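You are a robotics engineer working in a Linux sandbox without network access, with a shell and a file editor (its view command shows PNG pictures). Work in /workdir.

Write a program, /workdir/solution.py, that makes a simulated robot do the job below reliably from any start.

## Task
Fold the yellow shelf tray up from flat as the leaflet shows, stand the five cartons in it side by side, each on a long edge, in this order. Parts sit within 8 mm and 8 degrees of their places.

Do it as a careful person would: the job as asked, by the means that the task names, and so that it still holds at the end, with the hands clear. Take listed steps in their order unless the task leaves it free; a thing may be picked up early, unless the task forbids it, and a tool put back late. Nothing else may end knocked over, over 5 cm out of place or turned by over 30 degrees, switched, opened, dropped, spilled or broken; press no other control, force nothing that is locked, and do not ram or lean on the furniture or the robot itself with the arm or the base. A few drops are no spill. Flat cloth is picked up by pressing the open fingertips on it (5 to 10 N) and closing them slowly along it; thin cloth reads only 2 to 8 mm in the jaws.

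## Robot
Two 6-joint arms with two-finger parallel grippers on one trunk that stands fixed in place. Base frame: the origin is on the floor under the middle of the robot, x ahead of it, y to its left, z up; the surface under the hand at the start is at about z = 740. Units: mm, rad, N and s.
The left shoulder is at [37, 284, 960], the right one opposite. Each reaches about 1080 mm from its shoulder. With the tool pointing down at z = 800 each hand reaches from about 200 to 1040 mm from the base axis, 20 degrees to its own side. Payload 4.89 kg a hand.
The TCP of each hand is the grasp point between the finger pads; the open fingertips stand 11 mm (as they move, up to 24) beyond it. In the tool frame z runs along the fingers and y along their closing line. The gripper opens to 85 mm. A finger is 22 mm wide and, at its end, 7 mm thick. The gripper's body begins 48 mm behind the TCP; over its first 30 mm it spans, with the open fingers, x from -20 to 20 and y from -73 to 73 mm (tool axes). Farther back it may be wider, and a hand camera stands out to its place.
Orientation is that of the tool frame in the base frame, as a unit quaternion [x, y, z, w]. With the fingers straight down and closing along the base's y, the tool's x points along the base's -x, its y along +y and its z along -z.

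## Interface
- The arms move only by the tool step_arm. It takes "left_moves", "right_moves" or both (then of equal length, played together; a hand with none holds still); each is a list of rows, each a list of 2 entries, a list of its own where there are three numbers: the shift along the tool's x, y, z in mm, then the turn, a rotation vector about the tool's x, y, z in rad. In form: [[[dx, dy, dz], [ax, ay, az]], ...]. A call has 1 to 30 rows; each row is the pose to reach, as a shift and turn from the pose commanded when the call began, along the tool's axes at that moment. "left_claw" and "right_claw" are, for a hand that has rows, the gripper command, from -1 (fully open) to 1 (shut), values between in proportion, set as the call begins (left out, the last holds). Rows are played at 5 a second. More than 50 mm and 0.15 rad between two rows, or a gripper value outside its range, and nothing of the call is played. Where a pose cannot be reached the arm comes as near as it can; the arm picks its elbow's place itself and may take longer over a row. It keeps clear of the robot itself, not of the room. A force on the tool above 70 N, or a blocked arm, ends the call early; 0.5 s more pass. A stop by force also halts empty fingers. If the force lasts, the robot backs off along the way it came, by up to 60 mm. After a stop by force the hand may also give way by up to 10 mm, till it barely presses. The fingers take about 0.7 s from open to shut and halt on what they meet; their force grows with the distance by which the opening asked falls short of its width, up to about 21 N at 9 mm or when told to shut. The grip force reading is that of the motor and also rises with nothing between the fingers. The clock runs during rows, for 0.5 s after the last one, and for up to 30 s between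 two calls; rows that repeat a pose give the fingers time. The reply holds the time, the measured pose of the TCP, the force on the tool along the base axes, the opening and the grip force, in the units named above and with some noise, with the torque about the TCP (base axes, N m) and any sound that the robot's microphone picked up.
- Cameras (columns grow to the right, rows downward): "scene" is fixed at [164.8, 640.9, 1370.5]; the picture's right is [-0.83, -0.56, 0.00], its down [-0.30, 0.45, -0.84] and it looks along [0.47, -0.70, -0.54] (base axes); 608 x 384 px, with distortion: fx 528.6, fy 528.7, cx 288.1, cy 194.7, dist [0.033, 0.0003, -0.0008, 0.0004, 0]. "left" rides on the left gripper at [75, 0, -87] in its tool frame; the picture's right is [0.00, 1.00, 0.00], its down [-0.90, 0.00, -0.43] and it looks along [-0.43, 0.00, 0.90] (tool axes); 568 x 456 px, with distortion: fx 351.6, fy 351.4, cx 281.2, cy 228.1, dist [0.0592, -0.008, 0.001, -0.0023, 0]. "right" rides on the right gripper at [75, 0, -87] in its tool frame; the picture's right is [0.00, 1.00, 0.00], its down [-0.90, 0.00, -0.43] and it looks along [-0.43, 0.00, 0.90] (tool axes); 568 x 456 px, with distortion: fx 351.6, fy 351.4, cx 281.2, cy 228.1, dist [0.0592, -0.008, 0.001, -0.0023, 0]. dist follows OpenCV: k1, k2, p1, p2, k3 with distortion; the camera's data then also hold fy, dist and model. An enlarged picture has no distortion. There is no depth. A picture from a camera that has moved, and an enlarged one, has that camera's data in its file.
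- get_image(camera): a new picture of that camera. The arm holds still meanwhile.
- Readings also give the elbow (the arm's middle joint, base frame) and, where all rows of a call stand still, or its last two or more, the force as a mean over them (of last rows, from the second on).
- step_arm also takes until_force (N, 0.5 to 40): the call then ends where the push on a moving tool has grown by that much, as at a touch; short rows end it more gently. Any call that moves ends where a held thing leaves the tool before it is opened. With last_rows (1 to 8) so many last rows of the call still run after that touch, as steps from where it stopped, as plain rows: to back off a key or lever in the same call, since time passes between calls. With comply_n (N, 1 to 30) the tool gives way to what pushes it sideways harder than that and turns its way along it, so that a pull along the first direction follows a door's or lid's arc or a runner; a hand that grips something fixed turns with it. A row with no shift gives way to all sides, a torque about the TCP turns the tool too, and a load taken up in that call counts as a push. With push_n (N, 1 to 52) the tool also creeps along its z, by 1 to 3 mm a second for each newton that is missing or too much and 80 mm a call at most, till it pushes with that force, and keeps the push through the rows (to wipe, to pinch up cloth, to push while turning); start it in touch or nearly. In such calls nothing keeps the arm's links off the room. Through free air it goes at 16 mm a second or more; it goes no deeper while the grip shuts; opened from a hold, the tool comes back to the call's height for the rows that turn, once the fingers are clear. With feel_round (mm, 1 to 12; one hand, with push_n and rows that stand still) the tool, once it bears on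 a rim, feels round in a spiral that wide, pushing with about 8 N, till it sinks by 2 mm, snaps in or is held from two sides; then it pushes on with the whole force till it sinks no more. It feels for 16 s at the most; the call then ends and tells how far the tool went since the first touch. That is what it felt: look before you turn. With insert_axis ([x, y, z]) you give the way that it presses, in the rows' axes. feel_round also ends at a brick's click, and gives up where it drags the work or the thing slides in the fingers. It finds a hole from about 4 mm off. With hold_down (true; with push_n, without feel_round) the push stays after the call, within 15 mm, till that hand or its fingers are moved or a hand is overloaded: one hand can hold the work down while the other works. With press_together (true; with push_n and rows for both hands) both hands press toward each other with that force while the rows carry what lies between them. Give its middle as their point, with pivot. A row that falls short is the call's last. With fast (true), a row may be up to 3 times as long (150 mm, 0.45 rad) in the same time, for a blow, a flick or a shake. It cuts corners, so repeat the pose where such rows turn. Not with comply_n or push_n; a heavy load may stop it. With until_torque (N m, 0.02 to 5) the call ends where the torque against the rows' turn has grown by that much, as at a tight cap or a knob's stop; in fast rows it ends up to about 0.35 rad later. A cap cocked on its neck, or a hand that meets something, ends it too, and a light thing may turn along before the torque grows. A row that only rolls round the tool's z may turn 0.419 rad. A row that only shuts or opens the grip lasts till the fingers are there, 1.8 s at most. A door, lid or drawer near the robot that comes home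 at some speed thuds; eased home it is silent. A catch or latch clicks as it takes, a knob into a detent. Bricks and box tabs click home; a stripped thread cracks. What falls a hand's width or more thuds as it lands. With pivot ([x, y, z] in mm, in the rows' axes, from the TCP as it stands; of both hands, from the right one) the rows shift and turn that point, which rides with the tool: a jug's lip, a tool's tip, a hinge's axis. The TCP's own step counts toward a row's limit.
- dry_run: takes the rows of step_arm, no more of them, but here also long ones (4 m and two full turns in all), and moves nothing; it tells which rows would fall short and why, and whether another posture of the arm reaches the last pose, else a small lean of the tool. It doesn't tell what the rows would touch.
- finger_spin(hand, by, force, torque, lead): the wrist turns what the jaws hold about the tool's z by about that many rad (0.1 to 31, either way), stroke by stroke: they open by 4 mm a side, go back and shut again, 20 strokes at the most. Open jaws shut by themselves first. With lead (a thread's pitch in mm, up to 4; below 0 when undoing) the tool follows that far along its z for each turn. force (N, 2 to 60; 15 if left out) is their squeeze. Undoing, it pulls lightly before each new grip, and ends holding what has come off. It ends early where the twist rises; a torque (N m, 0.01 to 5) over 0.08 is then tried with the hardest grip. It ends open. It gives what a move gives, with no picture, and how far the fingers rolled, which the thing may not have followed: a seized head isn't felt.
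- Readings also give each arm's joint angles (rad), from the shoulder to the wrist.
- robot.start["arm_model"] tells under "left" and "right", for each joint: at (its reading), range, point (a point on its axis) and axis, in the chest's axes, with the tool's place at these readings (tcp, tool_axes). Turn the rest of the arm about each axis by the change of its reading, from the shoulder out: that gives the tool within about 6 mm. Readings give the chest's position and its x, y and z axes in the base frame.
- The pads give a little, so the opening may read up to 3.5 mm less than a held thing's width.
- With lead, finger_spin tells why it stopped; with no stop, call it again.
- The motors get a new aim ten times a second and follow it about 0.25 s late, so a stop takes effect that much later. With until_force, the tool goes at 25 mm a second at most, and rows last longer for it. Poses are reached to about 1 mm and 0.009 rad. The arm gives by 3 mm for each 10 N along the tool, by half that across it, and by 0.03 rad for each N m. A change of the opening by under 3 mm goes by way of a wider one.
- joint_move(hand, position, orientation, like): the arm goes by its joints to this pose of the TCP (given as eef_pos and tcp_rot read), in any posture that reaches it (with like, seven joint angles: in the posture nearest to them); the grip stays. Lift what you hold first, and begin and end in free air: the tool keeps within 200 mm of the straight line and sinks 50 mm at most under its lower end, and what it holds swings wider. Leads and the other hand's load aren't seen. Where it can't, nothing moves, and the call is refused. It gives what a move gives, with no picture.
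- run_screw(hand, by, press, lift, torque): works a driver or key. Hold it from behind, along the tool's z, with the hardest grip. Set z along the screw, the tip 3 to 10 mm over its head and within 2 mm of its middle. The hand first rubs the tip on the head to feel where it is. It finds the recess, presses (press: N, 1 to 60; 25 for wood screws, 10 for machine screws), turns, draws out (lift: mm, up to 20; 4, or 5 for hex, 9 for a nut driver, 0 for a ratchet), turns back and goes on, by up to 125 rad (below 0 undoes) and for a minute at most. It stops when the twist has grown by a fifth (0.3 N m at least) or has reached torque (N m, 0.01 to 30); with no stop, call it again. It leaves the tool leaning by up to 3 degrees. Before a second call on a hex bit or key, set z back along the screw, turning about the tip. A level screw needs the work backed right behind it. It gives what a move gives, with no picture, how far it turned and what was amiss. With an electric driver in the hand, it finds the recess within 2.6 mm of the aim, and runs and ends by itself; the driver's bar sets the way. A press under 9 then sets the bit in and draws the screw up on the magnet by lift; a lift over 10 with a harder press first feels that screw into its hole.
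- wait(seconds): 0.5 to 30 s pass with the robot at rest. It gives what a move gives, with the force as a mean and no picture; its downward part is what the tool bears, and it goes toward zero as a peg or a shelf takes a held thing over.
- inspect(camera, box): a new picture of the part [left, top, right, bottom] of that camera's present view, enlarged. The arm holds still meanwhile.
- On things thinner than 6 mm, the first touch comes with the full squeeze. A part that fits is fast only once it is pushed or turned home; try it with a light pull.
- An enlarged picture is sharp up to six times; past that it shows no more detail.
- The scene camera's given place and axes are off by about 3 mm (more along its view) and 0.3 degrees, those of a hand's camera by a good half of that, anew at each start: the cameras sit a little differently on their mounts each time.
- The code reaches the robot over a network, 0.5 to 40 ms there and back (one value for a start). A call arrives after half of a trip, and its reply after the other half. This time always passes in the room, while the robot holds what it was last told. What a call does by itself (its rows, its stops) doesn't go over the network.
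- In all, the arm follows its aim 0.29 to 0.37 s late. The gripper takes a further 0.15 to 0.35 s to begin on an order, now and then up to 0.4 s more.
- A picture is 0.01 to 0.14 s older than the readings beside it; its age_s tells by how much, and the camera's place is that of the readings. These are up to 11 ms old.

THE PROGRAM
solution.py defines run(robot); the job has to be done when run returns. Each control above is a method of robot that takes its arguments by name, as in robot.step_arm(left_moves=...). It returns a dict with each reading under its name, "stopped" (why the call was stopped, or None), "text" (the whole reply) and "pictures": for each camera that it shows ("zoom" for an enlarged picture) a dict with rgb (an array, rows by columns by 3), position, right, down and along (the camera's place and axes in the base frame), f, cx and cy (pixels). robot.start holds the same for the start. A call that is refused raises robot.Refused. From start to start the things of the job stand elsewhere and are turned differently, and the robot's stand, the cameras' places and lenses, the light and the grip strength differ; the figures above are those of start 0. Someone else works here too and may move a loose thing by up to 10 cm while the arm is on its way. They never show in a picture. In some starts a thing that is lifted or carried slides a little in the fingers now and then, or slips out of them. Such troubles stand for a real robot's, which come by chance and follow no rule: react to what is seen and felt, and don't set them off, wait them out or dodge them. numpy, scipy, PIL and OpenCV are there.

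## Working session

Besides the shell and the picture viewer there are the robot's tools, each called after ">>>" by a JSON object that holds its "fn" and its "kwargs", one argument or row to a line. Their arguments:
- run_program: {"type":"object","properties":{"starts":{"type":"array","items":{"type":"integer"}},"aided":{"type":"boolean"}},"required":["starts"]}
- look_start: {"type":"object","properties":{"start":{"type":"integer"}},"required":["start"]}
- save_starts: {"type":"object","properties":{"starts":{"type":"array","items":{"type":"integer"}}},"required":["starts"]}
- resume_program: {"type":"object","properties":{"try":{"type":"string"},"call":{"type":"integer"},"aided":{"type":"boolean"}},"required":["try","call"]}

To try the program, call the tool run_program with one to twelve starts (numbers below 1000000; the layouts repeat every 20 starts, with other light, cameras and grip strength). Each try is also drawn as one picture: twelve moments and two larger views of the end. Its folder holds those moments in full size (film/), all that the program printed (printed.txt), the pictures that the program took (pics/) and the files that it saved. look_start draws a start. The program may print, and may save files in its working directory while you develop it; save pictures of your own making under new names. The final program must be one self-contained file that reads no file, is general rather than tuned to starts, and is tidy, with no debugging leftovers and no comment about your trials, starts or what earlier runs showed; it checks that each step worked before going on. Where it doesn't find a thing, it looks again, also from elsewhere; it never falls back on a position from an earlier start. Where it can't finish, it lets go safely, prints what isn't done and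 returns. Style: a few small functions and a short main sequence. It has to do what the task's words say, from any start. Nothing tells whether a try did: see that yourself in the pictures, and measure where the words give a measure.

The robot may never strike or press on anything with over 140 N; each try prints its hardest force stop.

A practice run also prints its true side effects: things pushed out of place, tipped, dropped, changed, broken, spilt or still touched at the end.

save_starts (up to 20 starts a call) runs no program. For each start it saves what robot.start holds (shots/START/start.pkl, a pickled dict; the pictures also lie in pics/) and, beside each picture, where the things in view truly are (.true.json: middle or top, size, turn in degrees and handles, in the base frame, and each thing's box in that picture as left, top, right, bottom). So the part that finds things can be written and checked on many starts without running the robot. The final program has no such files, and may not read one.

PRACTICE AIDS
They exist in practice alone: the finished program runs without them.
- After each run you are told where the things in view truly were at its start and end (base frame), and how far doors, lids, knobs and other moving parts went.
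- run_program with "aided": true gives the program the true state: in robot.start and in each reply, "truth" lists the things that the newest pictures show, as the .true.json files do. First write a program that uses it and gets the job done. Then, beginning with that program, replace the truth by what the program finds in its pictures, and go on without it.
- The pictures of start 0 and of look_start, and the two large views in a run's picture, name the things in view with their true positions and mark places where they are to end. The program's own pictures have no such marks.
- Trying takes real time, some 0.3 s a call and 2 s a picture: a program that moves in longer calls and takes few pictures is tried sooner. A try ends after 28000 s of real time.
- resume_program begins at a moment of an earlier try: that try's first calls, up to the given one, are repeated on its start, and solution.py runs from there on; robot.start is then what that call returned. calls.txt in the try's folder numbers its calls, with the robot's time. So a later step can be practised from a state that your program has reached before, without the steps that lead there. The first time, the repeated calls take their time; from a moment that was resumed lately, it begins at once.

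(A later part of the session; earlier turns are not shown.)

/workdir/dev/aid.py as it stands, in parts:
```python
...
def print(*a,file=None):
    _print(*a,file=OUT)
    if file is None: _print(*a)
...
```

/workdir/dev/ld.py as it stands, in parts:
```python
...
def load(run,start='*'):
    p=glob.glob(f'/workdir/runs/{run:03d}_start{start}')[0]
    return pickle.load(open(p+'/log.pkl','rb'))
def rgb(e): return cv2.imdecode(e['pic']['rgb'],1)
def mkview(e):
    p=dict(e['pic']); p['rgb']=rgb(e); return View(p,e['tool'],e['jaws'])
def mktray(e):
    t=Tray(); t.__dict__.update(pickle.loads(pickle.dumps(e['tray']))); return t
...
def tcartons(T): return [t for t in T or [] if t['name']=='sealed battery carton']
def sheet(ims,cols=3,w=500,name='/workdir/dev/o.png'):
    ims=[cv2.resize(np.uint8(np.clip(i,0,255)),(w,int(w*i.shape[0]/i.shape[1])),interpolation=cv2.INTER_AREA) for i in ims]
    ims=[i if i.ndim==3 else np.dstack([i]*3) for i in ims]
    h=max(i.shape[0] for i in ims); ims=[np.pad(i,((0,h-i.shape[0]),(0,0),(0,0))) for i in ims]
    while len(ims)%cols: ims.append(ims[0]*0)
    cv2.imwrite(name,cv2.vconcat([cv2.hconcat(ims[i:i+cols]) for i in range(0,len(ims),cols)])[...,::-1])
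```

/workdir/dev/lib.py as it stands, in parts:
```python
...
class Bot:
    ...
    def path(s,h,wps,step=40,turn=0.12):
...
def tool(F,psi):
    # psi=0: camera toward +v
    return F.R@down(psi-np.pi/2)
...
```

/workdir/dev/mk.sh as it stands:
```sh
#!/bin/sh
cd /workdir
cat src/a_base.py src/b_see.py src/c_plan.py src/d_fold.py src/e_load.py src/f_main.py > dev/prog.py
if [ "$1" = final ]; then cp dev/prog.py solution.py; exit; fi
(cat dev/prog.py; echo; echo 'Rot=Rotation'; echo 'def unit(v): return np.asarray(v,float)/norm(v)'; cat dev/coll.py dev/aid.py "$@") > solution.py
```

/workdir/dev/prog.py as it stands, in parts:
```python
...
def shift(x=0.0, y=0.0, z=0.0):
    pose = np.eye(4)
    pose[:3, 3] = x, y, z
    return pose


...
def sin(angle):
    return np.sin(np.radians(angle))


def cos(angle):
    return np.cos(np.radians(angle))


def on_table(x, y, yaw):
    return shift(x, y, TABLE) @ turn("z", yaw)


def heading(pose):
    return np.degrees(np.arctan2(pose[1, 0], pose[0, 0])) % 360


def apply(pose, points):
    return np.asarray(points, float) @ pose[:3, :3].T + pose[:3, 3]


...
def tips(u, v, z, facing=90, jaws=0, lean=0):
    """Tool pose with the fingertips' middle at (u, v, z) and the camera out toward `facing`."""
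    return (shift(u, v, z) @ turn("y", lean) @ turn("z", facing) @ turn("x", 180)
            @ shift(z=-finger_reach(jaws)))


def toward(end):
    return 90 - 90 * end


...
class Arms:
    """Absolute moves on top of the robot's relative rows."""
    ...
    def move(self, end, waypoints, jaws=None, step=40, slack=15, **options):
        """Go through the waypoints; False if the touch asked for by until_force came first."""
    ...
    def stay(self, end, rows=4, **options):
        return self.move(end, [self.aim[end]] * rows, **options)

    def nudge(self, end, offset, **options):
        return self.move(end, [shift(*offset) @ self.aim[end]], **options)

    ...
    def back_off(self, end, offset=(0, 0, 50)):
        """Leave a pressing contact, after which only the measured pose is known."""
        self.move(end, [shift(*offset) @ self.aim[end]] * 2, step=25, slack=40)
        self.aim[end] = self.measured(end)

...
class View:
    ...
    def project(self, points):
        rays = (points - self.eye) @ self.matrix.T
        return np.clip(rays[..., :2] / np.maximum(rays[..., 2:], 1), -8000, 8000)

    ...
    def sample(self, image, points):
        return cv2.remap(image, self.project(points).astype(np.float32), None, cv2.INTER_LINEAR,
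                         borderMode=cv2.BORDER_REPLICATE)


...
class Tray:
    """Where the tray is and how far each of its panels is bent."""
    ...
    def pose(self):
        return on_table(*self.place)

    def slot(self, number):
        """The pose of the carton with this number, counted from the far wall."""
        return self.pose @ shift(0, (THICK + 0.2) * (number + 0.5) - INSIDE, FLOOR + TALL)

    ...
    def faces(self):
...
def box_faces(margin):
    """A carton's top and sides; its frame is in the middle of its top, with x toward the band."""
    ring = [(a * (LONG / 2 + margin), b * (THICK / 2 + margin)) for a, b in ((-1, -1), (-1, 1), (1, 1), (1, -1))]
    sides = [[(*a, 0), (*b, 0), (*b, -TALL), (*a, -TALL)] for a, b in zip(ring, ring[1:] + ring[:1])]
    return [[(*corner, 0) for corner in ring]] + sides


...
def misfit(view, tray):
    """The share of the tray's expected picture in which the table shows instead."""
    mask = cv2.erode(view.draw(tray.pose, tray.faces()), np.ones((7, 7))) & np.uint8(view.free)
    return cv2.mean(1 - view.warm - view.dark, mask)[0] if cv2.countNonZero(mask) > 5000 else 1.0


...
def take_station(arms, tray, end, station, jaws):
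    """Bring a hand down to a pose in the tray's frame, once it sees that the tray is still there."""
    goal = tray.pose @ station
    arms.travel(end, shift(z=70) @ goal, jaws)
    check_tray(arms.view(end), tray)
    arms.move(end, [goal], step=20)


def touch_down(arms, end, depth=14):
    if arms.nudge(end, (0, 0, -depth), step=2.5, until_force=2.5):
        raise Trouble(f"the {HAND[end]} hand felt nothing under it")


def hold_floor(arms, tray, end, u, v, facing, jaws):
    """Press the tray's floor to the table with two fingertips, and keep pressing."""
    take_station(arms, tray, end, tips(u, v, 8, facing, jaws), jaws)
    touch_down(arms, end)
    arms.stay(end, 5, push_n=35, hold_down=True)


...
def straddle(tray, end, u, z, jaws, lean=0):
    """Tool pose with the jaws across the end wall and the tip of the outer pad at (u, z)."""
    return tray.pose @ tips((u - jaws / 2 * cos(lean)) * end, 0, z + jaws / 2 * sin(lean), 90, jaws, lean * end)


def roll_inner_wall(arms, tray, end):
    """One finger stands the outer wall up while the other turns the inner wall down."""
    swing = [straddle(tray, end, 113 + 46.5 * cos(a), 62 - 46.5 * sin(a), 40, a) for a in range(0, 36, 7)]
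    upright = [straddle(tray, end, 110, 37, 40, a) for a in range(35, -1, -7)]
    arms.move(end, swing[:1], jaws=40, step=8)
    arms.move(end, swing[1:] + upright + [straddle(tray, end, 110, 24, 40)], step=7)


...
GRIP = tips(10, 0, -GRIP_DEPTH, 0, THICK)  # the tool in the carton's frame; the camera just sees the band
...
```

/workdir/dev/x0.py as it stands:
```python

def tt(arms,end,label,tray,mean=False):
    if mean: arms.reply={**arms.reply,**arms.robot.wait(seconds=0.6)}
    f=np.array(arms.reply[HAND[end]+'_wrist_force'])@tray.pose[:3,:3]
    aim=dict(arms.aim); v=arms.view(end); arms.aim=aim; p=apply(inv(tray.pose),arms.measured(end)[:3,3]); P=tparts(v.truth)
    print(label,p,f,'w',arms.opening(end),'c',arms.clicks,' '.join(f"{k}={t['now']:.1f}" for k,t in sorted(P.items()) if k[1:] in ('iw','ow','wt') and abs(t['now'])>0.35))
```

>>> {"fn": "resume_program", "kwargs": {
  "try": "028_start20",
  "call": 176,
  "aided": true
}}

```text
start 20: the program ran to its end; ended at 439 s after 59 calls; force stops 0; side effects: st tray is still touched; st tray right inner is still touched; picture: runs/031_start20/film.png
truly, at the start (base frame, mm): yellow shelf tray middle [591.0, -38.0, 741.0], turned 103.0 degrees; sealed battery carton middle [718.0, 324.0, 800.0], turned -33.0 degrees; sealed battery carton middle [687.0, 277.0, 800.0], turned -33.0 degrees; sealed battery carton middle [657.0, 231.0, 800.0], turned -33.0 degrees; sealed battery carton middle [648.0, -410.0, 800.0], turned -2.0 degrees; sealed battery carton middle [646.0, -466.0, 800.0], turned -2.0 degrees; carton comb middle [647.0, -438.0, 755.0], turned -92.0 degrees; yellow shelf tray right inner wall middle [548.0, 147.0, 741.0], turned to -0.0 degrees (shut 90.0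, open 0.0); yellow shelf tray right wall top middle [554.0, 120.0, 741.0], turned to -0.0 degrees (shut 90.0, open 0.0); carton comb middle [687.0, 277.0, 755.0], turned -123.0 degrees; yellow shelf tray right outer wall middle [560.0, 92.0, 741.0], turned to 0.0 degrees (shut 90.0, open 0.0); yellow shelf tray left inner wall middle [635.0, -224.0, 741.0], turned to -0.0 degrees (shut 90.0, open 0.0); yellow shelf tray right front ear middle [639.0, 106.0, 741.0], turned to 0.0 degrees (shut 90.0, open 0.0); leaflet middle [854.0, -164.0, 873.0], turned -86.0 degrees; yellow shelf tray left wall top middle [628.0, -196.0, 741.0], turned to -0.0 degrees (shut 90.0, open 0.0); yellow shelf tray right back ear middle [484.0, 69.0, 741.0], turned to 0.0 degrees (shut 90.0, open 0.0)
truly, at the end (base frame, mm): yellow shelf tray middle [538.0, -51.0, 741.0], turned 91.0 degrees; sealed battery carton middle [718.0, 324.0, 800.0], turned -33.0 degrees; sealed battery carton middle [687.0, 277.0, 800.0], turned -33.0 degrees; sealed battery carton middle [657.0, 231.0, 800.0], turned -33.0 degrees; sealed battery carton middle [648.0, -410.0, 800.0], turned -2.0 degrees; sealed battery carton middle [646.0, -466.0, 800.0], turned -2.0 degrees; yellow shelf tray right inner wall middle [536.0, 131.0, 769.0], turned to 16.9 degrees (shut 90.0, open 0.0); yellow shelf tray left back ear middle [508.0, -156.0, 765.0], turned to 92.3 degrees (shut 90.0, open 0.0); yellow shelf tray left front ear middle [570.0, -156.0, 765.0], turned to 88.9 degrees (shut 90.0, open 0.0); yellow shelf tray left outer wall middle [540.0, -185.0, 741.0], turned to 0.1 degrees (shut 90.0, open 0.0); yellow shelf tray right wall top middle [536.0, 111.0, 750.0], turned to 18.9 degrees (shut 90.0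, open 0.0); yellow shelf tray back wall middle [483.0, -52.0, 767.0], turned to 89.8 degrees (shut 90.0, open 0.0); yellow shelf tray front wall middle [592.0, -50.0, 767.0], turned to 91.8 degrees (shut 90.0, open 0.0); yellow shelf tray right outer wall middle [536.0, 83.0, 745.0], turned to 8.3 degrees (shut 90.0, open 0.0); yellow shelf tray left wall top middle [540.0, -213.0, 741.0], turned to 0.3 degrees (shut 90.0, open 0.0); yellow shelf tray right back ear middle [505.0, 53.0, 765.0], turned to 92.0 degrees (shut 90.0, open 0.0)
truly, parts that move: yellow shelf tray right inner wall turns from 90 (shut) to 0 (open) degrees: -0 at the start, -0 to 16.9 on the way, 16.9 at the end; yellow shelf tray right wall top turns from 90 (shut) to 0 (open) degrees: -0 at the start, -0 to 18.9 on the way, 18.9 at the end; yellow shelf tray right outer wall turns from 90 (shut) to 0 (open) degrees: 0 at the start, 0 to 8.4 on the way, 8.3 at the end; yellow shelf tray left inner wall turns from 90 (shut) to 0 (open) degrees: -0 at the start, -0 to -0 on the way, 0 at the end; yellow shelf tray right front ear turns from 90 (shut) to 0 (open) degrees: 0 at the start, 0 to 93.1 on the way, 93.1 at the end; yellow shelf tray left wall top turns from 90 (shut) to 0 (open) degrees: -0 at the start, -0 to 0.4 on the way, 0.3 at the end; yellow shelf tray right back ear turns from 90 (shut) to 0 (open) degrees: 0 at the start, 0 to 92 on the way, 92 at the end; yellow shelf tray back wall turns from 90 (shut) to 0 (open) degrees: 89.9 at the start, 89.8 to 89.9 on the way, 89.8 at the end
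touch [230.7   0.5  23.9] [1.7 0.4 1.3] w 0.0 c 0 
nudge [228.1   0.3  24.1] [9.9 3.1 2.8] w 0.0 c 0 
pressed [228.1   0.2  24. ] [7.  1.7 3.4] w 0.0 c 0 
1 [228.1   0.2  24.1] [ 6.9  1.  -0.2] w 0.0 c 0 
1 [227.8   0.2  24.9] [6.7 0.3 0.5] w 0.0 c 0 row=0.6
1 [227.8   0.   25.8] [ 8.2  0.2 -0.8] w 0.0 c 0 riw=0.7 row=0.6 rwt=0.7
1 [227.6   0.2  27.2] [8.8 0.6 0.2] w 0.0 c 0 riw=1.4 row=0.6 rwt=1.5
2 [227.3   0.   28.9] [ 8.9  1.2 -0.1] w 0.0 c 0 riw=2.9 rwt=2.9
2 [227.1   0.2  31.1] [ 8.9 -1.8  0.6] w 0.0 c 0 riw=4.1 rwt=4.0
3 [226.8  -0.1  34.4] [ 4.4 -0.7  1.4] w 0.0 c 0 riw=5.8 rwt=5.9
4 [225.6   0.1  38.4] [ 6.1 -0.9  0.6] w 0.0 c 0 riw=8.3 rwt=8.0
5 [224.3   0.1  43.5] [ 4.6 -0.3  0.4] w 0.0 c 0 riw=10.7 row=0.4 rwt=10.7
5 [222.5  -0.2  48.3] [ 3.7 -0.9  0.2] w 0.0 c 0 riw=12.8 row=0.9 rwt=12.9
5 [221.1   0.1  53.2] [ 2.7 -1.4  0.7] w 0.0 c 0 riw=13.6 row=3.0 rwt=13.8
5 [218.6   0.   58.2] [3.2 0.2 0.2] w 0.0 c 0 riw=14.9 row=4.3 rwt=16.0
5 [216.3  -0.2  63.6] [ 2.8 -0.7  1.2] w 0.0 c 0 riw=15.8 row=6.6 rwt=17.2
5 [213.1   0.1  68.4] [ 2.2 -1.  -0.1] w 0.0 c 0 riw=16.9 row=8.3 rwt=18.9
```

```bash
cd /workdir; cat > dev/x2.py <<'E'
def _run(robot):
    arms,tray=Arms(robot),Tray(); tray.place=np.array([536.8,-52.9,90.1]); tray.walls={1:90,-1:90}; tray.ears={k:90 for k in tray.ears}
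    arms.home={1:on_table(687,277,180),-1:on_table(647,-438,180)}
    end=1
    hold_floor(arms, tray, -end, -62 * end, 0, toward(-end), 35)
    at = lambda u, z, facing=toward(-end): tray.pose@tips((u + 11) * end, 0, z, facing)
    take_station(arms, tray, end, tips(231.5*end,0,8,toward(-end)), jaws=0)
    touch_down(arms, end); outward=tray.pose[:3,0]*end
    arms.nudge(end, -6.5 * outward-(0,0,0.8))
    axis=(-outward @ arms.aim[end][:3, :3]).round(3).tolist()
    arms.move(end, [shift(z=z)@arms.aim[end] for z in (0,0,0,0,0,0,1,2,3,4,5,6,7)], push_n=9, insert_axis=axis); tt(arms,end,'start',tray,1)
    arc = [107 * (outward * cos(angle + 3) + (0, 0, sin(angle))) for angle in np.linspace(3, 48, 18)]
    arms.move(end, [shift(*point - arc[0]) @ arms.aim[end] for point in arc[1:]], push_n=3, insert_axis=axis); tt(arms,end,'lifted',tray,1)
    robot.wait(seconds=3)
    arms.back_off(end, 55 * outward - (0, 0, 55)); tt(arms,end,'let go',tray)
    arms.move(end,[at(215,12)],step=15); tt(arms,end,'low',tray)
    for a in range(20,61,10):
        arms.move(end,[at(107.7+105*cos(a),107*sin(a)-22)],step=7); tt(arms,end,a,tray)
    for u,z in ((140,72),(120,70),(108,70),(102,69),(96,67),(85,60),(112,62)):
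        arms.move(end,[at(u,z)],step=7); tt(arms,end,(u,z),tray)
    arms.move(end,[at(110,62,90)],step=7); tt(arms,end,'spun',tray)
    roll_inner_wall(arms,tray,end); tt(arms,end,'rolled',tray)
    for jaws, z in ((30, 22), (21, 14), (13, 12), (6, 12)):
        arms.move(end, [straddle(tray, end, 109.2, z, jaws)] * 2, jaws=jaws if jaws > 6 else 0, step=4); tt(arms,end,jaws,tray)
    arms.move(end, [straddle(tray, end, 114, 12, 14)] * 2, jaws=14); tt(arms,end,'loose',tray)
    arms.move(end, [straddle(tray, end, 114, 28, 14)], step=8)
    arms.move(end, [straddle(tray, end, 109.2, 28, 6)]*3, jaws=4); tt(arms,end,'light',tray)
    for z in (22,16,10):
        arms.move(end, [straddle(tray, end, 109.2, z, 6)], step=2); tt(arms,end,f'z{z}',tray,1)
    arms.stay(end, 3, jaws=22)
    arms.back_off(end, (0, 0, 60)); tt(arms,end,'up',tray)
    arms.back_off(-end)
E
dev/mk.sh dev/x0.py dev/x2.py
```

```text
(no output)
```

>>> {"fn": "resume_program", "kwargs": {
  "try": "028_start20",
  "call": 176,
  "aided": true
}}

```text
start 20: the program ran to its end; ended at 465 s after 77 calls; force stops 0; side effects: none; picture: runs/032_start20/film.png
truly, at the start (base frame, mm): yellow shelf tray middle [591.0, -38.0, 741.0], turned 103.0 degrees; sealed battery carton middle [718.0, 324.0, 800.0], turned -33.0 degrees; sealed battery carton middle [687.0, 277.0, 800.0], turned -33.0 degrees; sealed battery carton middle [657.0, 231.0, 800.0], turned -33.0 degrees; sealed battery carton middle [648.0, -410.0, 800.0], turned -2.0 degrees; sealed battery carton middle [646.0, -466.0, 800.0], turned -2.0 degrees; carton comb middle [647.0, -438.0, 755.0], turned -92.0 degrees; yellow shelf tray right inner wall middle [548.0, 147.0, 741.0], turned to -0.0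 degrees (shut 90.0, open 0.0); yellow shelf tray right wall top middle [554.0, 120.0, 741.0], turned to -0.0 degrees (shut 90.0, open 0.0); carton comb middle [687.0, 277.0, 755.0], turned -123.0 degrees; yellow shelf tray right outer wall middle [560.0, 92.0, 741.0], turned to 0.0 degrees (shut 90.0, open 0.0); yellow shelf tray left inner wall middle [635.0, -224.0, 741.0], turned to -0.0 degrees (shut 90.0, open 0.0); yellow shelf tray right front ear middle [639.0, 106.0, 741.0], turned to 0.0 degrees (shut 90.0, open 0.0); leaflet middle [854.0, -164.0, 873.0], turned -86.0 degrees; yellow shelf tray left wall top middle [628.0, -196.0, 741.0], turned to -0.0 degrees (shut 90.0, open 0.0); yellow shelf tray right back ear middle [484.0, 69.0, 741.0], turned to 0.0 degrees (shut 90.0, open 0.0)
truly, at the end (base frame, mm): yellow shelf tray middle [538.0, -51.0, 741.0], turned 91.0 degrees; sealed battery carton middle [718.0, 324.0, 800.0], turned -33.0 degrees; sealed battery carton middle [687.0, 277.0, 800.0], turned -33.0 degrees; sealed battery carton middle [657.0, 231.0, 800.0], turned -33.0 degrees; sealed battery carton middle [648.0, -410.0, 800.0], turned -2.0 degrees; sealed battery carton middle [646.0, -466.0, 800.0], turned -2.0 degrees; yellow shelf tray left back ear middle [508.0, -155.0, 766.0], turned to 92.3 degrees (shut 90.0, open 0.0); yellow shelf tray left front ear middle [570.0, -156.0, 765.0], turned to 88.8 degrees (shut 90.0, open 0.0); yellow shelf tray right front ear middle [567.0, 55.0, 765.0], turned to 91.2 degrees (shut 90.0, open 0.0); yellow shelf tray right back ear middle [505.0, 54.0, 766.0], turned to 91.1 degrees (shut 90.0, open 0.0); yellow shelf tray back wall middle [483.0, -51.0, 767.0], turned to 89.8 degrees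 (shut 90.0, open 0.0); yellow shelf tray right outer wall middle [536.0, 83.0, 741.0], turned to 0.4 degrees (shut 90.0, open 0.0); yellow shelf tray front wall middle [592.0, -50.0, 767.0], turned to 91.8 degrees (shut 90.0, open 0.0); yellow shelf tray left outer wall middle [540.0, -184.0, 741.0], turned to 0.1 degrees (shut 90.0, open 0.0); yellow shelf tray right wall top middle [536.0, 112.0, 741.0], turned to 0.4 degrees (shut 90.0, open 0.0); yellow shelf tray left wall top middle [540.0, -213.0, 741.0], turned to 0.3 degrees (shut 90.0, open 0.0)
truly, parts that move: yellow shelf tray right inner wall turns from 90 (shut) to 0 (open) degrees: -0 at the start, -0 to 3.6 on the way, 0.4 at the end; yellow shelf tray right wall top turns from 90 (shut) to 0 (open) degrees: -0 at the start, -0 to 3.5 on the way, 0.4 at the end; yellow shelf tray right outer wall turns from 90 (shut) to 0 (open) degrees: 0 at the start, 0 to 0.4 on the way, 0.4 at the end; yellow shelf tray left inner wall turns from 90 (shut) to 0 (open) degrees: -0 at the start, -0 to -0 on the way, 0 at the end; yellow shelf tray right front ear turns from 90 (shut) to 0 (open) degrees: 0 at the start, 0 to 93.2 on the way, 91.2 at the end; yellow shelf tray left wall top turns from 90 (shut) to 0 (open) degrees: -0 at the start, -0 to 0.4 on the way, 0.3 at the end; yellow shelf tray right back ear turns from 90 (shut) to 0 (open) degrees: 0 at the start, 0 to 92.1 on the way, 91.1 at the end; yellow shelf tray back wall turns from 90 (shut) to 0 (open) degrees: 89.9 at the start, 89.8 to 89.9 on the way, 89.8 at the end
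start [227.2   0.   29.9] [8.1 2.1 0. ] w 0.0 c 0 riw=3.6 rwt=3.5
lifted [181.5  -0.  104.8] [-0.3 -0.1  0.8] w 0.0 c 0 riw=0.4 row=0.4 rwt=0.4
let go [236.6   0.4  49.2] [-0.5  0.   0.5] w 0.0 c 0 riw=0.4 row=0.4 rwt=0.4
low [226.2   0.   36.1] [ 0.1 -0.1  0.1] w 0.0 c 0 riw=0.4 row=0.4 rwt=0.4
20 [218.2   0.1  38.7] [0.1 0.3 0. ] w 0.0 c 0 riw=0.4 row=0.4 rwt=0.4
30 [209.6  -0.3  55.6] [ 0.3 -0.2 -0.2] w 0.0 c 0 riw=0.4 row=0.4 rwt=0.4
40 [199.   -0.1  70.5] [ 0.2  0.4 -0.7] w 0.0 c 0 riw=0.4 row=0.4 rwt=0.4
50 [186.4  -0.7  84.3] [-0.1 -0.2  1. ] w 0.0 c 0 riw=0.4 row=0.4 rwt=0.4
60 [171.8  -0.7  94.9] [-0.2 -0.1  0.1] w 0.0 c 0 riw=0.4 row=0.4 rwt=0.4
(140, 72) [150.7  -0.2  96.3] [-0.4 -0.1 -0.2] w 0.0 c 0 row=0.4 rwt=0.4
(120, 70) [131.5  -0.3  94. ] [ 0.9  0.5 -0.9] w 0.0 c 0 row=0.4 rwt=0.4
(108, 70) [119.4  -1.   93.8] [ 0.2 -0.2 -0.1] w 0.0 c 0 row=0.4 rwt=0.4
(102, 69) [113.5  -0.9  92.8] [-0.2 -0.9  0.2] w 0.0 c 0 row=0.4 rwt=0.4
(96, 67) [107.7  -0.3  91. ] [-0.6  0.3  0.1] w 0.0 c 0 row=0.4 rwt=0.4
(85, 60) [95.9 -0.1 84.5] [ 0.6  0.4 -0.1] w 0.0 c 0 row=0.4 rwt=0.4
(112, 62) [123.3  -0.5  86.3] [-0.4  0.  -0.2] w 0.0 c 0 row=0.4 rwt=0.4
spun [120.8  -0.5  86. ] [0.3 0.3 0. ] w 0.0 c 0 row=0.4 rwt=0.4
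rolled [89.9 -0.5 46.7] [0.4 0.5 0.5] w 40.0 c 0 row=0.4 rwt=0.4
30 [94.  -0.8 45.3] [ 0.5 -0.3 -0.5] w 30.1 c 0 row=0.4 rwt=0.4
21 [98.3 -0.6 38.1] [0.1 0.2 0.3] w 21.0 c 0 riw=0.4 row=0.4 rwt=0.4
13 [103.   -0.5  35.9] [-0.2 -0.2  0.2] w 12.9 c 0 riw=0.4 row=0.4 rwt=0.4
6 [106.5  -0.9  36.2] [ 2.2 -1.4  0.5] w 2.5 c 0 riw=0.4 row=0.4 rwt=0.4
loose [107.7  -0.4  36.5] [ 0.2 -0.   0.3] w 14.1 c 0 riw=0.4 row=0.4 rwt=0.4
light [106.8  -0.6  52.4] [ 0.2 -0.2 -0.1] w 4.3 c 0 riw=0.4 row=0.4 rwt=0.4
z22 [106.4  -0.4  45.9] [-0.9 -0.9  0. ] w 4.3 c 0 riw=0.4 row=0.4 rwt=0.4
z16 [106.4  -0.7  39.9] [ 1.1 -0.4  0.1] w 4.3 c 0 riw=0.4 row=0.4 rwt=0.4
z10 [106.8  -1.   34. ] [-0.4 -0.2  0. ] w 4.3 c 0 riw=0.4 row=0.4 rwt=0.4
up [106.6  -0.4  94.2] [-0.2 -1.  -0.2] w 22.2 c 0 row=0.4 rwt=0.4
```

```bash
cd /workdir; python3 - <<'E'
s=open('dev/x2.py').read()
a=s.index("    axis=("); b=s.index("    for u,z in ((140")
s=s[:a]+'''    ground=arms.aim[end]
    def lift(force,radius,first,last):
        push = dict(push_n=force, insert_axis=(-outward @ arms.aim[end][:3, :3]).round(3).tolist())
        arms.stay(end, 6, **push)
        arc = [radius * (outward * cos(a + 3) + (0, 0, sin(a))) for a in first+(last-first)*np.linspace(0, 1, 24)**1.7]
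        arms.move(end, [shift(*point - arc[0]) @ arms.aim[end] for point in arc[1:]], **push)
    lift(8,51.5,0,55); tt(arms,end,'lifted',tray,1)
    robot.wait(seconds=3)
    arms.back_off(end, 30 * outward - (0, 0, 8)); tt(arms,end,'let go',tray)
    arms.move(end, [shift(*(0, 0, 2) + 6.5 * outward) @ ground, shift(z=2) @ ground], step=15); tt(arms,end,'low',tray,1)
    lift(4,107,8,55); tt(arms,end,'lifted',tray,1)
'''+s[b:]
open('dev/x2.py','w').write(s)
E
dev/mk.sh dev/x0.py dev/x2.py
```

```text
(no output)
```

>>> {"fn": "resume_program", "kwargs": {
  "try": "028_start20",
  "call": 176,
  "aided": true
}}

```text
start 20: the program ran to its end; ended at 471 s after 71 calls; force stops 0; side effects: none; picture: runs/033_start20/film.png
truly, at the start (base frame, mm): yellow shelf tray middle [591.0, -38.0, 741.0], turned 103.0 degrees; sealed battery carton middle [718.0, 324.0, 800.0], turned -33.0 degrees; sealed battery carton middle [687.0, 277.0, 800.0], turned -33.0 degrees; sealed battery carton middle [657.0, 231.0, 800.0], turned -33.0 degrees; sealed battery carton middle [648.0, -410.0, 800.0], turned -2.0 degrees; sealed battery carton middle [646.0, -466.0, 800.0], turned -2.0 degrees; carton comb middle [647.0, -438.0, 755.0], turned -92.0 degrees; yellow shelf tray right inner wall middle [548.0, 147.0, 741.0], turned to -0.0 degrees (shut 90.0, open 0.0); yellow shelf tray right wall top middle [554.0, 120.0, 741.0], turned to -0.0 degrees (shut 90.0, open 0.0); carton comb middle [687.0, 277.0, 755.0], turned -123.0 degrees; yellow shelf tray right outer wall middle [560.0, 92.0, 741.0], turned to 0.0 degrees (shut 90.0, open 0.0); yellow shelf tray left inner wall middle [635.0, -224.0, 741.0], turned to -0.0 degrees (shut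 90.0, open 0.0); yellow shelf tray right front ear middle [639.0, 106.0, 741.0], turned to 0.0 degrees (shut 90.0, open 0.0); leaflet middle [854.0, -164.0, 873.0], turned -86.0 degrees; yellow shelf tray left wall top middle [628.0, -196.0, 741.0], turned to -0.0 degrees (shut 90.0, open 0.0); yellow shelf tray right back ear middle [484.0, 69.0, 741.0], turned to 0.0 degrees (shut 90.0, open 0.0)
truly, at the end (base frame, mm): yellow shelf tray middle [538.0, -51.0, 741.0], turned 91.0 degrees; sealed battery carton middle [718.0, 324.0, 800.0], turned -33.0 degrees; sealed battery carton middle [687.0, 277.0, 800.0], turned -33.0 degrees; sealed battery carton middle [657.0, 231.0, 800.0], turned -33.0 degrees; sealed battery carton middle [648.0, -410.0, 800.0], turned -2.0 degrees; sealed battery carton middle [646.0, -466.0, 800.0], turned -2.0 degrees; yellow shelf tray right wall top middle [537.0, 55.0, 793.0], turned to 88.2 degrees (shut 90.0, open 0.0); yellow shelf tray right inner wall middle [537.0, 53.0, 768.0], turned to 92.2 degrees (shut 90.0, open 0.0); yellow shelf tray right outer wall middle [537.0, 57.0, 767.0], turned to 89.5 degrees (shut 90.0, open 0.0); yellow shelf tray left back ear middle [508.0, -156.0, 766.0], turned to 92.3 degrees (shut 90.0, open 0.0); yellow shelf tray left front ear middle [570.0, -156.0, 765.0], turned to 88.8 degrees (shut 90.0, open 0.0); yellow shelf tray right back ear middle [506.0, 54.0, 766.0], turned to 89.5 degrees (shut 90.0, open 0.0); yellow shelf tray back wall middle [483.0, -51.0, 767.0], turned to 89.7 degrees (shut 90.0, open 0.0); yellow shelf tray front wall middle [593.0, -50.0, 767.0], turned to 91.3 degrees (shut 90.0, open 0.0); yellow shelf tray left outer wall middle [540.0, -185.0, 741.0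], turned to 0.1 degrees (shut 90.0, open 0.0); yellow shelf tray left wall top middle [540.0, -213.0, 741.0], turned to 0.3 degrees (shut 90.0, open 0.0)
truly, parts that move: yellow shelf tray right inner wall turns from 90 (shut) to 0 (open) degrees: -0 at the start, -0 to 106.7 on the way, 92.2 at the end; yellow shelf tray right wall top turns from 90 (shut) to 0 (open) degrees: -0 at the start, -0 to 103 on the way, 88.2 at the end; yellow shelf tray right outer wall turns from 90 (shut) to 0 (open) degrees: 0 at the start, -0.1 to 90.6 on the way, 89.5 at the end; yellow shelf tray left inner wall turns from 90 (shut) to 0 (open) degrees: -0 at the start, -0 to -0 on the way, 0 at the end; yellow shelf tray right front ear turns from 90 (shut) to 0 (open) degrees: 0 at the start, 0 to 93.2 on the way, 89.6 at the end; yellow shelf tray left wall top turns from 90 (shut) to 0 (open) degrees: -0 at the start, -0 to 0.4 on the way, 0.3 at the end; yellow shelf tray right back ear turns from 90 (shut) to 0 (open) degrees: 0 at the start, 0 to 92.9 on the way, 89.5 at the end; yellow shelf tray back wall turns from 90 (shut) to 0 (open) degrees: 89.9 at the start, 89.7 to 89.9 on the way, 89.7 at the end
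lifted [208.4   0.1  66.1] [ 1.9 -0.7  0.9] w 0.0 c 0 riw=35.6 row=0.5 rwt=17.0
let go [238.2   0.1  56.8] [-0.3  0.7  0.5] w 0.0 c 0 riw=16.6 rwt=4.9
low [224.6   1.3  26.6] [0.7 0.8 0.8] w 0.0 c 0 riw=16.8 rwt=5.0
lifted [173.4   1.   99.3] [ 0.   0.2 -1. ] w 0.0 c 0 riw=32.6 row=35.0 rwt=15.4
(140, 72) [151.5  -0.1  95.3] [ 0.8 -0.6  0.5] w 0.0 c 0 riw=31.0 row=52.9 rwt=14.4
(120, 70) [131.1  -0.2  92.9] [-0.3  0.1  0.9] w 0.0 c 0 riw=25.0 row=74.4 rwt=11.3
(108, 70) [119.2  -0.5  93.5] [ 0.5 -0.8  1.2] w 0.0 c 0 riw=23.1 row=85.3 rwt=10.1
(102, 69) [113.4  -0.1  91.9] [ 1.2  0.5 -0.3] w 0.0 c 0 riw=23.0 row=90.5 rwt=11.1
(96, 67) [107.8  -0.1  90.8] [ 2.8 -0.4  0.7] w 0.0 c 0 riw=32.8 row=90.6 rwt=19.4
(85, 60) [96.1 -0.1 83.6] [1.1 0.2 1.6] w 0.0 c 0 riw=35.5 row=90.5 rwt=47.5
(112, 62) [124.2  -0.4  85.1] [ 0.6 -0.6  2.3] w 0.0 c 0 riw=34.7 row=63.0 rwt=56.1
spun [120.8  -0.6  85.5] [0.7 1.1 1.9] w 0.0 c 0 riw=27.3 row=69.7 rwt=47.9
rolled [90.3 -0.6 46.9] [2.4 0.9 1.7] w 40.7 c 0 riw=38.5 row=90.5 rwt=90.7
30 [95.2 -0.8 46.3] [ 4.9 -1.2  4.3] w 30.8 c 0 riw=37.2 row=90.5 rwt=101.9
21 [99.7 -0.9 39.5] [4.2 0.6 1. ] w 22.0 c 0 riw=53.7 row=90.5 rwt=102.5
13 [102.7  -1.1  39.3] [-0.6  0.1  7.7] w 17.6 c 0 riw=64.1 row=89.2 rwt=99.1
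6 [107.5  -0.8  39.7] [4.8 1.  9.2] w 6.5 c 0 riw=106.7 row=90.3 rwt=73.7
loose [106.3  -0.6  36.3] [0.7 0.3 0.2] w 14.5 c 0 riw=97.5 row=89.5 rwt=81.6
light [107.2  -0.4  52.2] [ 3.1 -0.4  0.6] w 6.8 c 0 riw=97.7 row=90.4 rwt=82.8
z22 [107.2  -0.8  51.3] [ 5.5  3.2 11.1] w 6.8 c 2 riw=92.4 row=90.5 rwt=88.1
z16 [107.3  -1.3  45. ] [ 3.6  0.2 12.4] w 6.8 c 2 riw=92.3 row=90.4 rwt=88.2
z10 [107.6  -1.6  39.3] [ 5.   0.2 11. ] w 6.8 c 2 riw=92.3 row=90.2 rwt=88.2
up [107.3   0.   94. ] [-0.6 -0.1  0.3] w 21.9 c 2 riw=92.2 row=89.5 rwt=88.2
```

```bash
cd /workdir; grep -A30 "^660 tray" runs/028_start32/dev.txt | cut -c1-200; grep -A16 "^587 tray" runs/028_start28/dev.txt | cut -c1-200; python3 - <<'E'
import sys; sys.path.insert(0,'/workdir/dev')
from ld import *
L=load(28,32)
ims=[]
for i,e in enumerate(L):
    if e['clock']>660: print(i,e['label'],e['up'],e['end'],round(e['clock']),end=' | ')
es=[e for e in L if e['label']=='sight'][-1:]+[e for e in L if e['label']=='find_tray' and e['clock']>700][:1]
for e in es:
    v=mkview(e); t=mktray(e); im=v.rgb.copy()
    for f in t.faces(): cv2.polylines(im,[np.int32(v.project(apply(t.pose,f)))],True,(255,0,0),1)
    for k in range(t.cartons):
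        for f in box_faces(0): cv2.polylines(im,[np.int32(v.project(apply(t.slot(k),f)))],True,(0,255,255),1)
    ims+=[im[:700],(1-v.warm-v.dark)[:700]*255]
    print(misfit(v,t))
sheet(ims,2,640)
E
```

```text
660 tray [720.9 -25.2  89.7] err [1.9 2.8 0.2] walls [92.  92.2] ends [ 90. 180.  90. 120.] ears [90, 88, 91, 91] clicks 4 | bw=91 fw=91 lbe=90 liw=89 low=90 lwt=91 rfe=90 riw=90 row=90 rwt=89
  held [-1.   1.1] slid [ 0.3 -0.   0.1] pitch 0.7 0.81 true-est [-0.7 -1.1 -0.8] tilt 1 vs 0.6
682 sight 0 moved [-2.  -0.5 -0.1] err [-0.1  2.3 -0.4]
  held [-1.   1.1] slid [ 0.4  0.  -0.1] pitch 0.8 0.8 true-est [-0.7 -0.6 -1.3] tilt 1 vs 0.3
  held [-0.6 -1.2] slid [ 0.4  0.  -0. ] pitch 0.1 0.93 true-est [-1.8  1.7 -0.6] tilt 1 vs 0.4
722 sight 1 moved [ 2.5 -0.5  1. ] err [0.4 1.8 0.1]
  held [-0.6 -1.2] slid [ 0.1  0.  -0.2] pitch 0.0 0.83 true-est [-0.8  1.4 -0.1] tilt 1 vs 0.2
  held [0.2 1.3] slid [0.3 0.  0. ] pitch 0.6 0.88 true-est [-0.6 -1.3 -1.1] tilt 1 vs 0.4
762 sight 2 moved [0.  0.  0.2] err [ 0.4  1.8 -0.2]
  held [0.2 1.3] slid [0.3 0.  0.1] pitch 0.3 0.96 true-est [-1.2 -1.5 -1.1] tilt 1 vs 0.6
  held [-0.1 -0.9] slid [-0.4  0.  -0.2] pitch -0.5 0.86 true-est [0.5 1.4 0.6] tilt 1 vs 0.6
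the tray is not where it was
587 tray [665.5 102.1  89.5] err [ 0.5 -1.9 -0. ] walls [91.5 90.8] ends [ 90. 180.  90. 180.] ears [96, 94, 92, 92] clicks 4 | bw=90 fw=90 lfe=90 liw=89 low=90 lwt=90 rfe=90 riw=90 row=90 rwt=89
  held [ 6.6 -0.4] slid [-1.2 -0.   0.1] pitch 0.2 0.76 true-est [-6.4  0.3  0.7] tilt 0 vs 0.2
611 sight 0 moved [-4.   0.2  0. ] err [-3.5 -1.6 -0.5]
STOP stopped in row 4 (left hand): the force on the tool changed by as much as was asked; the c ['stand_carton', 'next_carton']
  held [ 6.6 -0.4] slid [-1.4  0.  -0.2] pitch 1.0 0.78 true-est [-5.3  0.4  1.3] tilt 1 vs 1.1
the carton did not go down into the tray
638 tray [663.3 102.9  89.7] err [-1.7 -1.1  0.2] walls [91.5 90.8] ends [ 90 180  90 180] ears [96, 94, 92, 92] clicks 4 | bw=90 fw=90 lfe=90 liw=89 low=90 lwt=90 rfe=90 riw=90 row=90 rwt=89
  held [ 6.6 -0.4] slid [-1.  -0.   0.4] pitch 0.4 0.79 true-est [-6.6  0.5  0.2] tilt 1 vs 1.0
645 sight 0 moved [-1.5 -0.5 -0.4] err [-3.2 -1.6 -0.7]
STOP stopped in row 3 (left hand): the force on the tool changed by as much as was asked; the c ['stand_carton', 'next_carton']
  held [ 6.6 -0.4] slid [-1.5  0.   0.4] pitch 0.4 0.8 true-est [-6.1  0.8  0.7] tilt 0 vs 0.5
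the carton did not go down into the tray
670 tray [663.3 102.9  89.7] err [-1.7 -1.1  0.2] walls [91.5 90.8] ends [ 90 180  90 180] ears [96, 94, 92, 92] clicks 4 | bw=90 fw=90 lfe=90 liw=89 low=90 lwt=90 rfe=90 riw=90 row=90 rwt=89
  held [ 6.6 -0.4] slid [-1.5 -0.   0.1] pitch 0.4 0.8 true-est [-6.7  0.3  1.2] tilt 0 vs 0.4
677 sight 0 moved [-1.8 -1.  -0.4] err [-3.5 -2.1 -0.7]
STOP stopped in row 4 (left hand): the force on the tool changed by as much as was asked; the c ['stand_carton', 'next_carton']
  held [ 6.6 -0.4] slid [-1.6  0.   0.2] pitch 0.7 0.82 true-est [-6.3  0.1  1. ] tilt 0 vs 0.3
47 find_tray find_tray -1 660 | 48 find_cartons next_carton 1 660 | 49 find_cartons next_carton -1 666 | 50 pick_carton next_carton 1 669 | 51 pick_carton next_carton 1 674 | 52 sight sight 1 682 | 53 stand_carton next_carton 1 692 | 54 stand_carton next_carton 1 702 | 55 find_cartons next_carton 1 706 | 56 find_cartons next_carton -1 706 | 57 pick_carton next_carton 1 710 | 58 pick_carton next_carton 1 715 | 59 sight sight 1 722 | 60 stand_carton next_carton 1 732 | 61 stand_carton next_carton 1 741 | 62 find_cartons next_carton 1 745 | 63 find_cartons next_carton -1 745 | 64 pick_carton next_carton 1 749 | 65 pick_carton next_carton 1 755 | 66 sight sight 1 762 | 67 stand_carton next_carton 1 771 | 68 stand_carton next_carton 1 780 | 69 find_cartons next_carton 1 784 | 70 find_cartons next_carton -1 784 | 71 pick_carton next_carton -1 788 | 72 pick_carton next_carton -1 794 | 73 sight sight -1 801 | 74 find_tray find_tray 1 816 | 75 survey find_tray 1 823 | 76 survey find_tray 1 827 | 77 survey find_tray 1 831 | 78 find_tray find_tray 1 838 | 79 find_tray find_tray 1 840 | 80 survey find_tray 1 847 | 81 survey find_tray 1 851 | 82 survey find_tray 1 855 | 83 find_tray find_tray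 1 863 | 84 find_tray find_tray 1 864 | 85 survey find_tray 1 871 | 86 survey find_tray 1 874 | 0.0988235235593969
0.055692000509723893
```

View /workdir/dev/o.png

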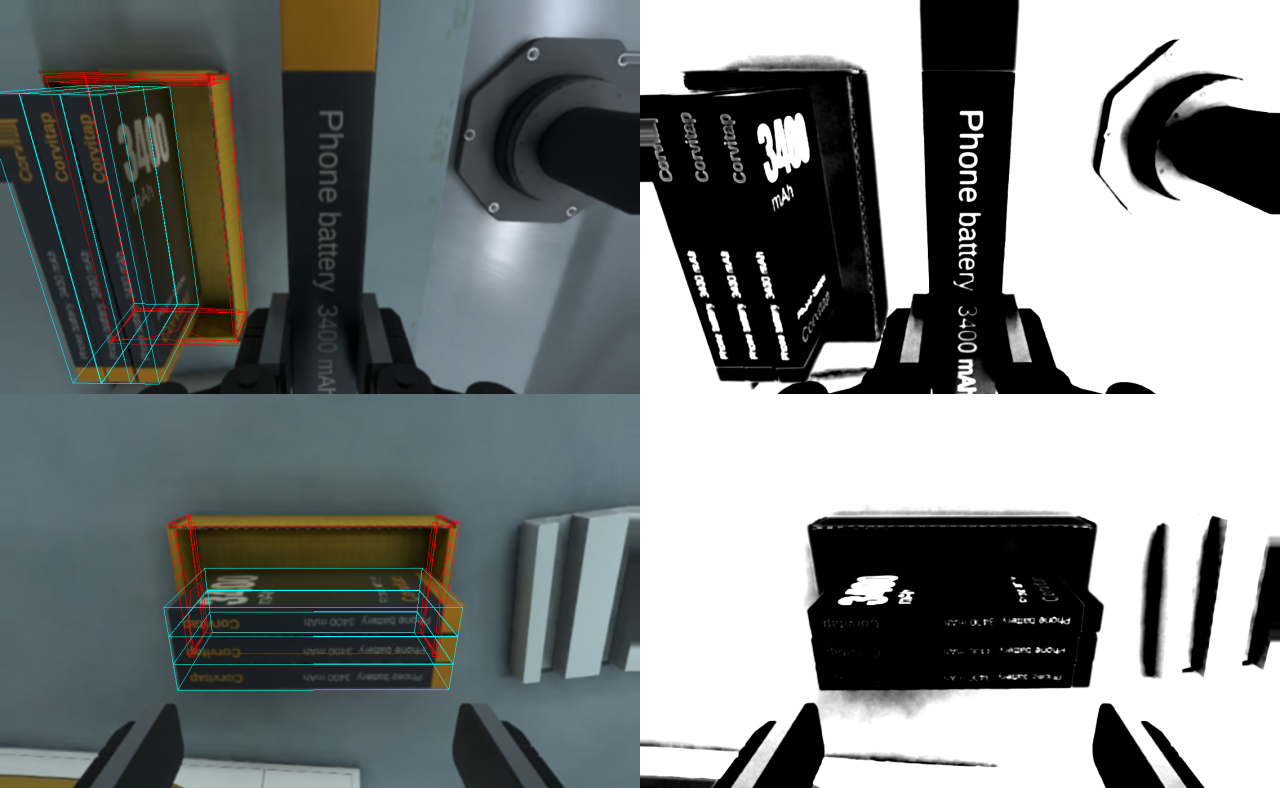

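```bash
cd /workdir; python3 - <<'E'
import sys; sys.path.insert(0,'/workdir/dev')
from ld import *
ims=[]
for st in (28,32):
  L=load(28,st)
  es=[e for e in L if e['label']=='pick_carton'][:2]+[e for e in L if e['label']=='sight'][:1]
  for e in es:
    v=mkview(e); im=v.rgb.copy()
    c=min(tcartons(e['truth']),key=lambda t:norm(t['centre'][:2]-v.tool[:2,3])); print(c['centre'],c['yaw'],v.tool[:3,3],heading(v.tool))
    ims+=[im[:800,250:880]]
    if e is not es[0]:
        pose=v.tool@inv(GRIP); pts=apply(pose,[[(x,y,0) for x in np.arange(76,98,2.)] for y in (-4,0,4)])
        print(np.round(v.sample(v.layers,pts).mean(axis=0).T[:3]*100).astype(int)); print(v.sample(v.rgb,pts).mean(axis=0).T.astype(int))
sheet(ims,3,400)
E
```

```text
[565.0, 310.0, 800.0] 15.0 [555.4 305.8 897.8] 194.81849986183732
[565.0, 310.0, 801.0] 14.0 [555.  306.8 858.2] 194.3638850357409
[[  0   0   0   0 100 100 100 100 100 100 100]
 [100 100 100 100   0   0   0   0   0   0   0]
 [ 35  35  35  36  96  97  99 101 104 106 115]]
[[ 27  27  27  27 124 124 127 129 132 134 144]
 [ 29  29  30  30  81  82  83  85  88  90  97]
 [ 32  32  33  33  19  19  21  23  25  29  36]]
[539.0, 125.0, 929.0] -91.0 [539.2 136.2 986.8] 89.10920195029956
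[[  0   0   0  92 100 100 100 100 100 100   0]
 [100 100 100   8   0   0   0   0   0   0   0]
 [ 24  24  25  51  69  70  71  72  73  73  83]]
[[ 24  24  25  77 114 115 115 117 118 118  80]
 [ 26  26  27  56  75  76  77  78  79  79  90]
 [ 29  29  29  24  17  18  18  19  21  22  91]]
[736.0, 192.0, 800.0] 9.0 [723.5 190.7 900.5] 189.17536438268002
[736.0, 192.0, 801.0] 9.0 [723.9 190.7 860.3] 189.17536438268002
[[  0   0   0   0  73 100 100 100 100 100 100]
 [ 66 100  85  72   0   0   0   0   0   0   0]
 [ 66  52  58  61 120 148 149 150 151 152 152]]
[[ 40  30  33  35 105 141 142 142 142 143 143]
 [ 46  36  40  42  84 103 104 104 105 106 105]
 [ 49  41  45  47  44  37  39  39  41  41  41]]
[597.0, 4.0, 929.0] -88.0 [596.9  15.9 988.4] 91.62047694172118
[[  0   0   0   0   1 100 100 100 100 100 100]
 [ 67 100 100 100  99   0   0   0   0   0   0]
 [ 48  27  27  28  31  77  77  78  79  80  82]]
[[ 45  23  24  24  35 114 115 115 117 118 121]
 [ 51  28  28  29  33  82  83  83  84  85  87]
 [ 53  32  33  33  26  19  20  20  22  24  27]]
```

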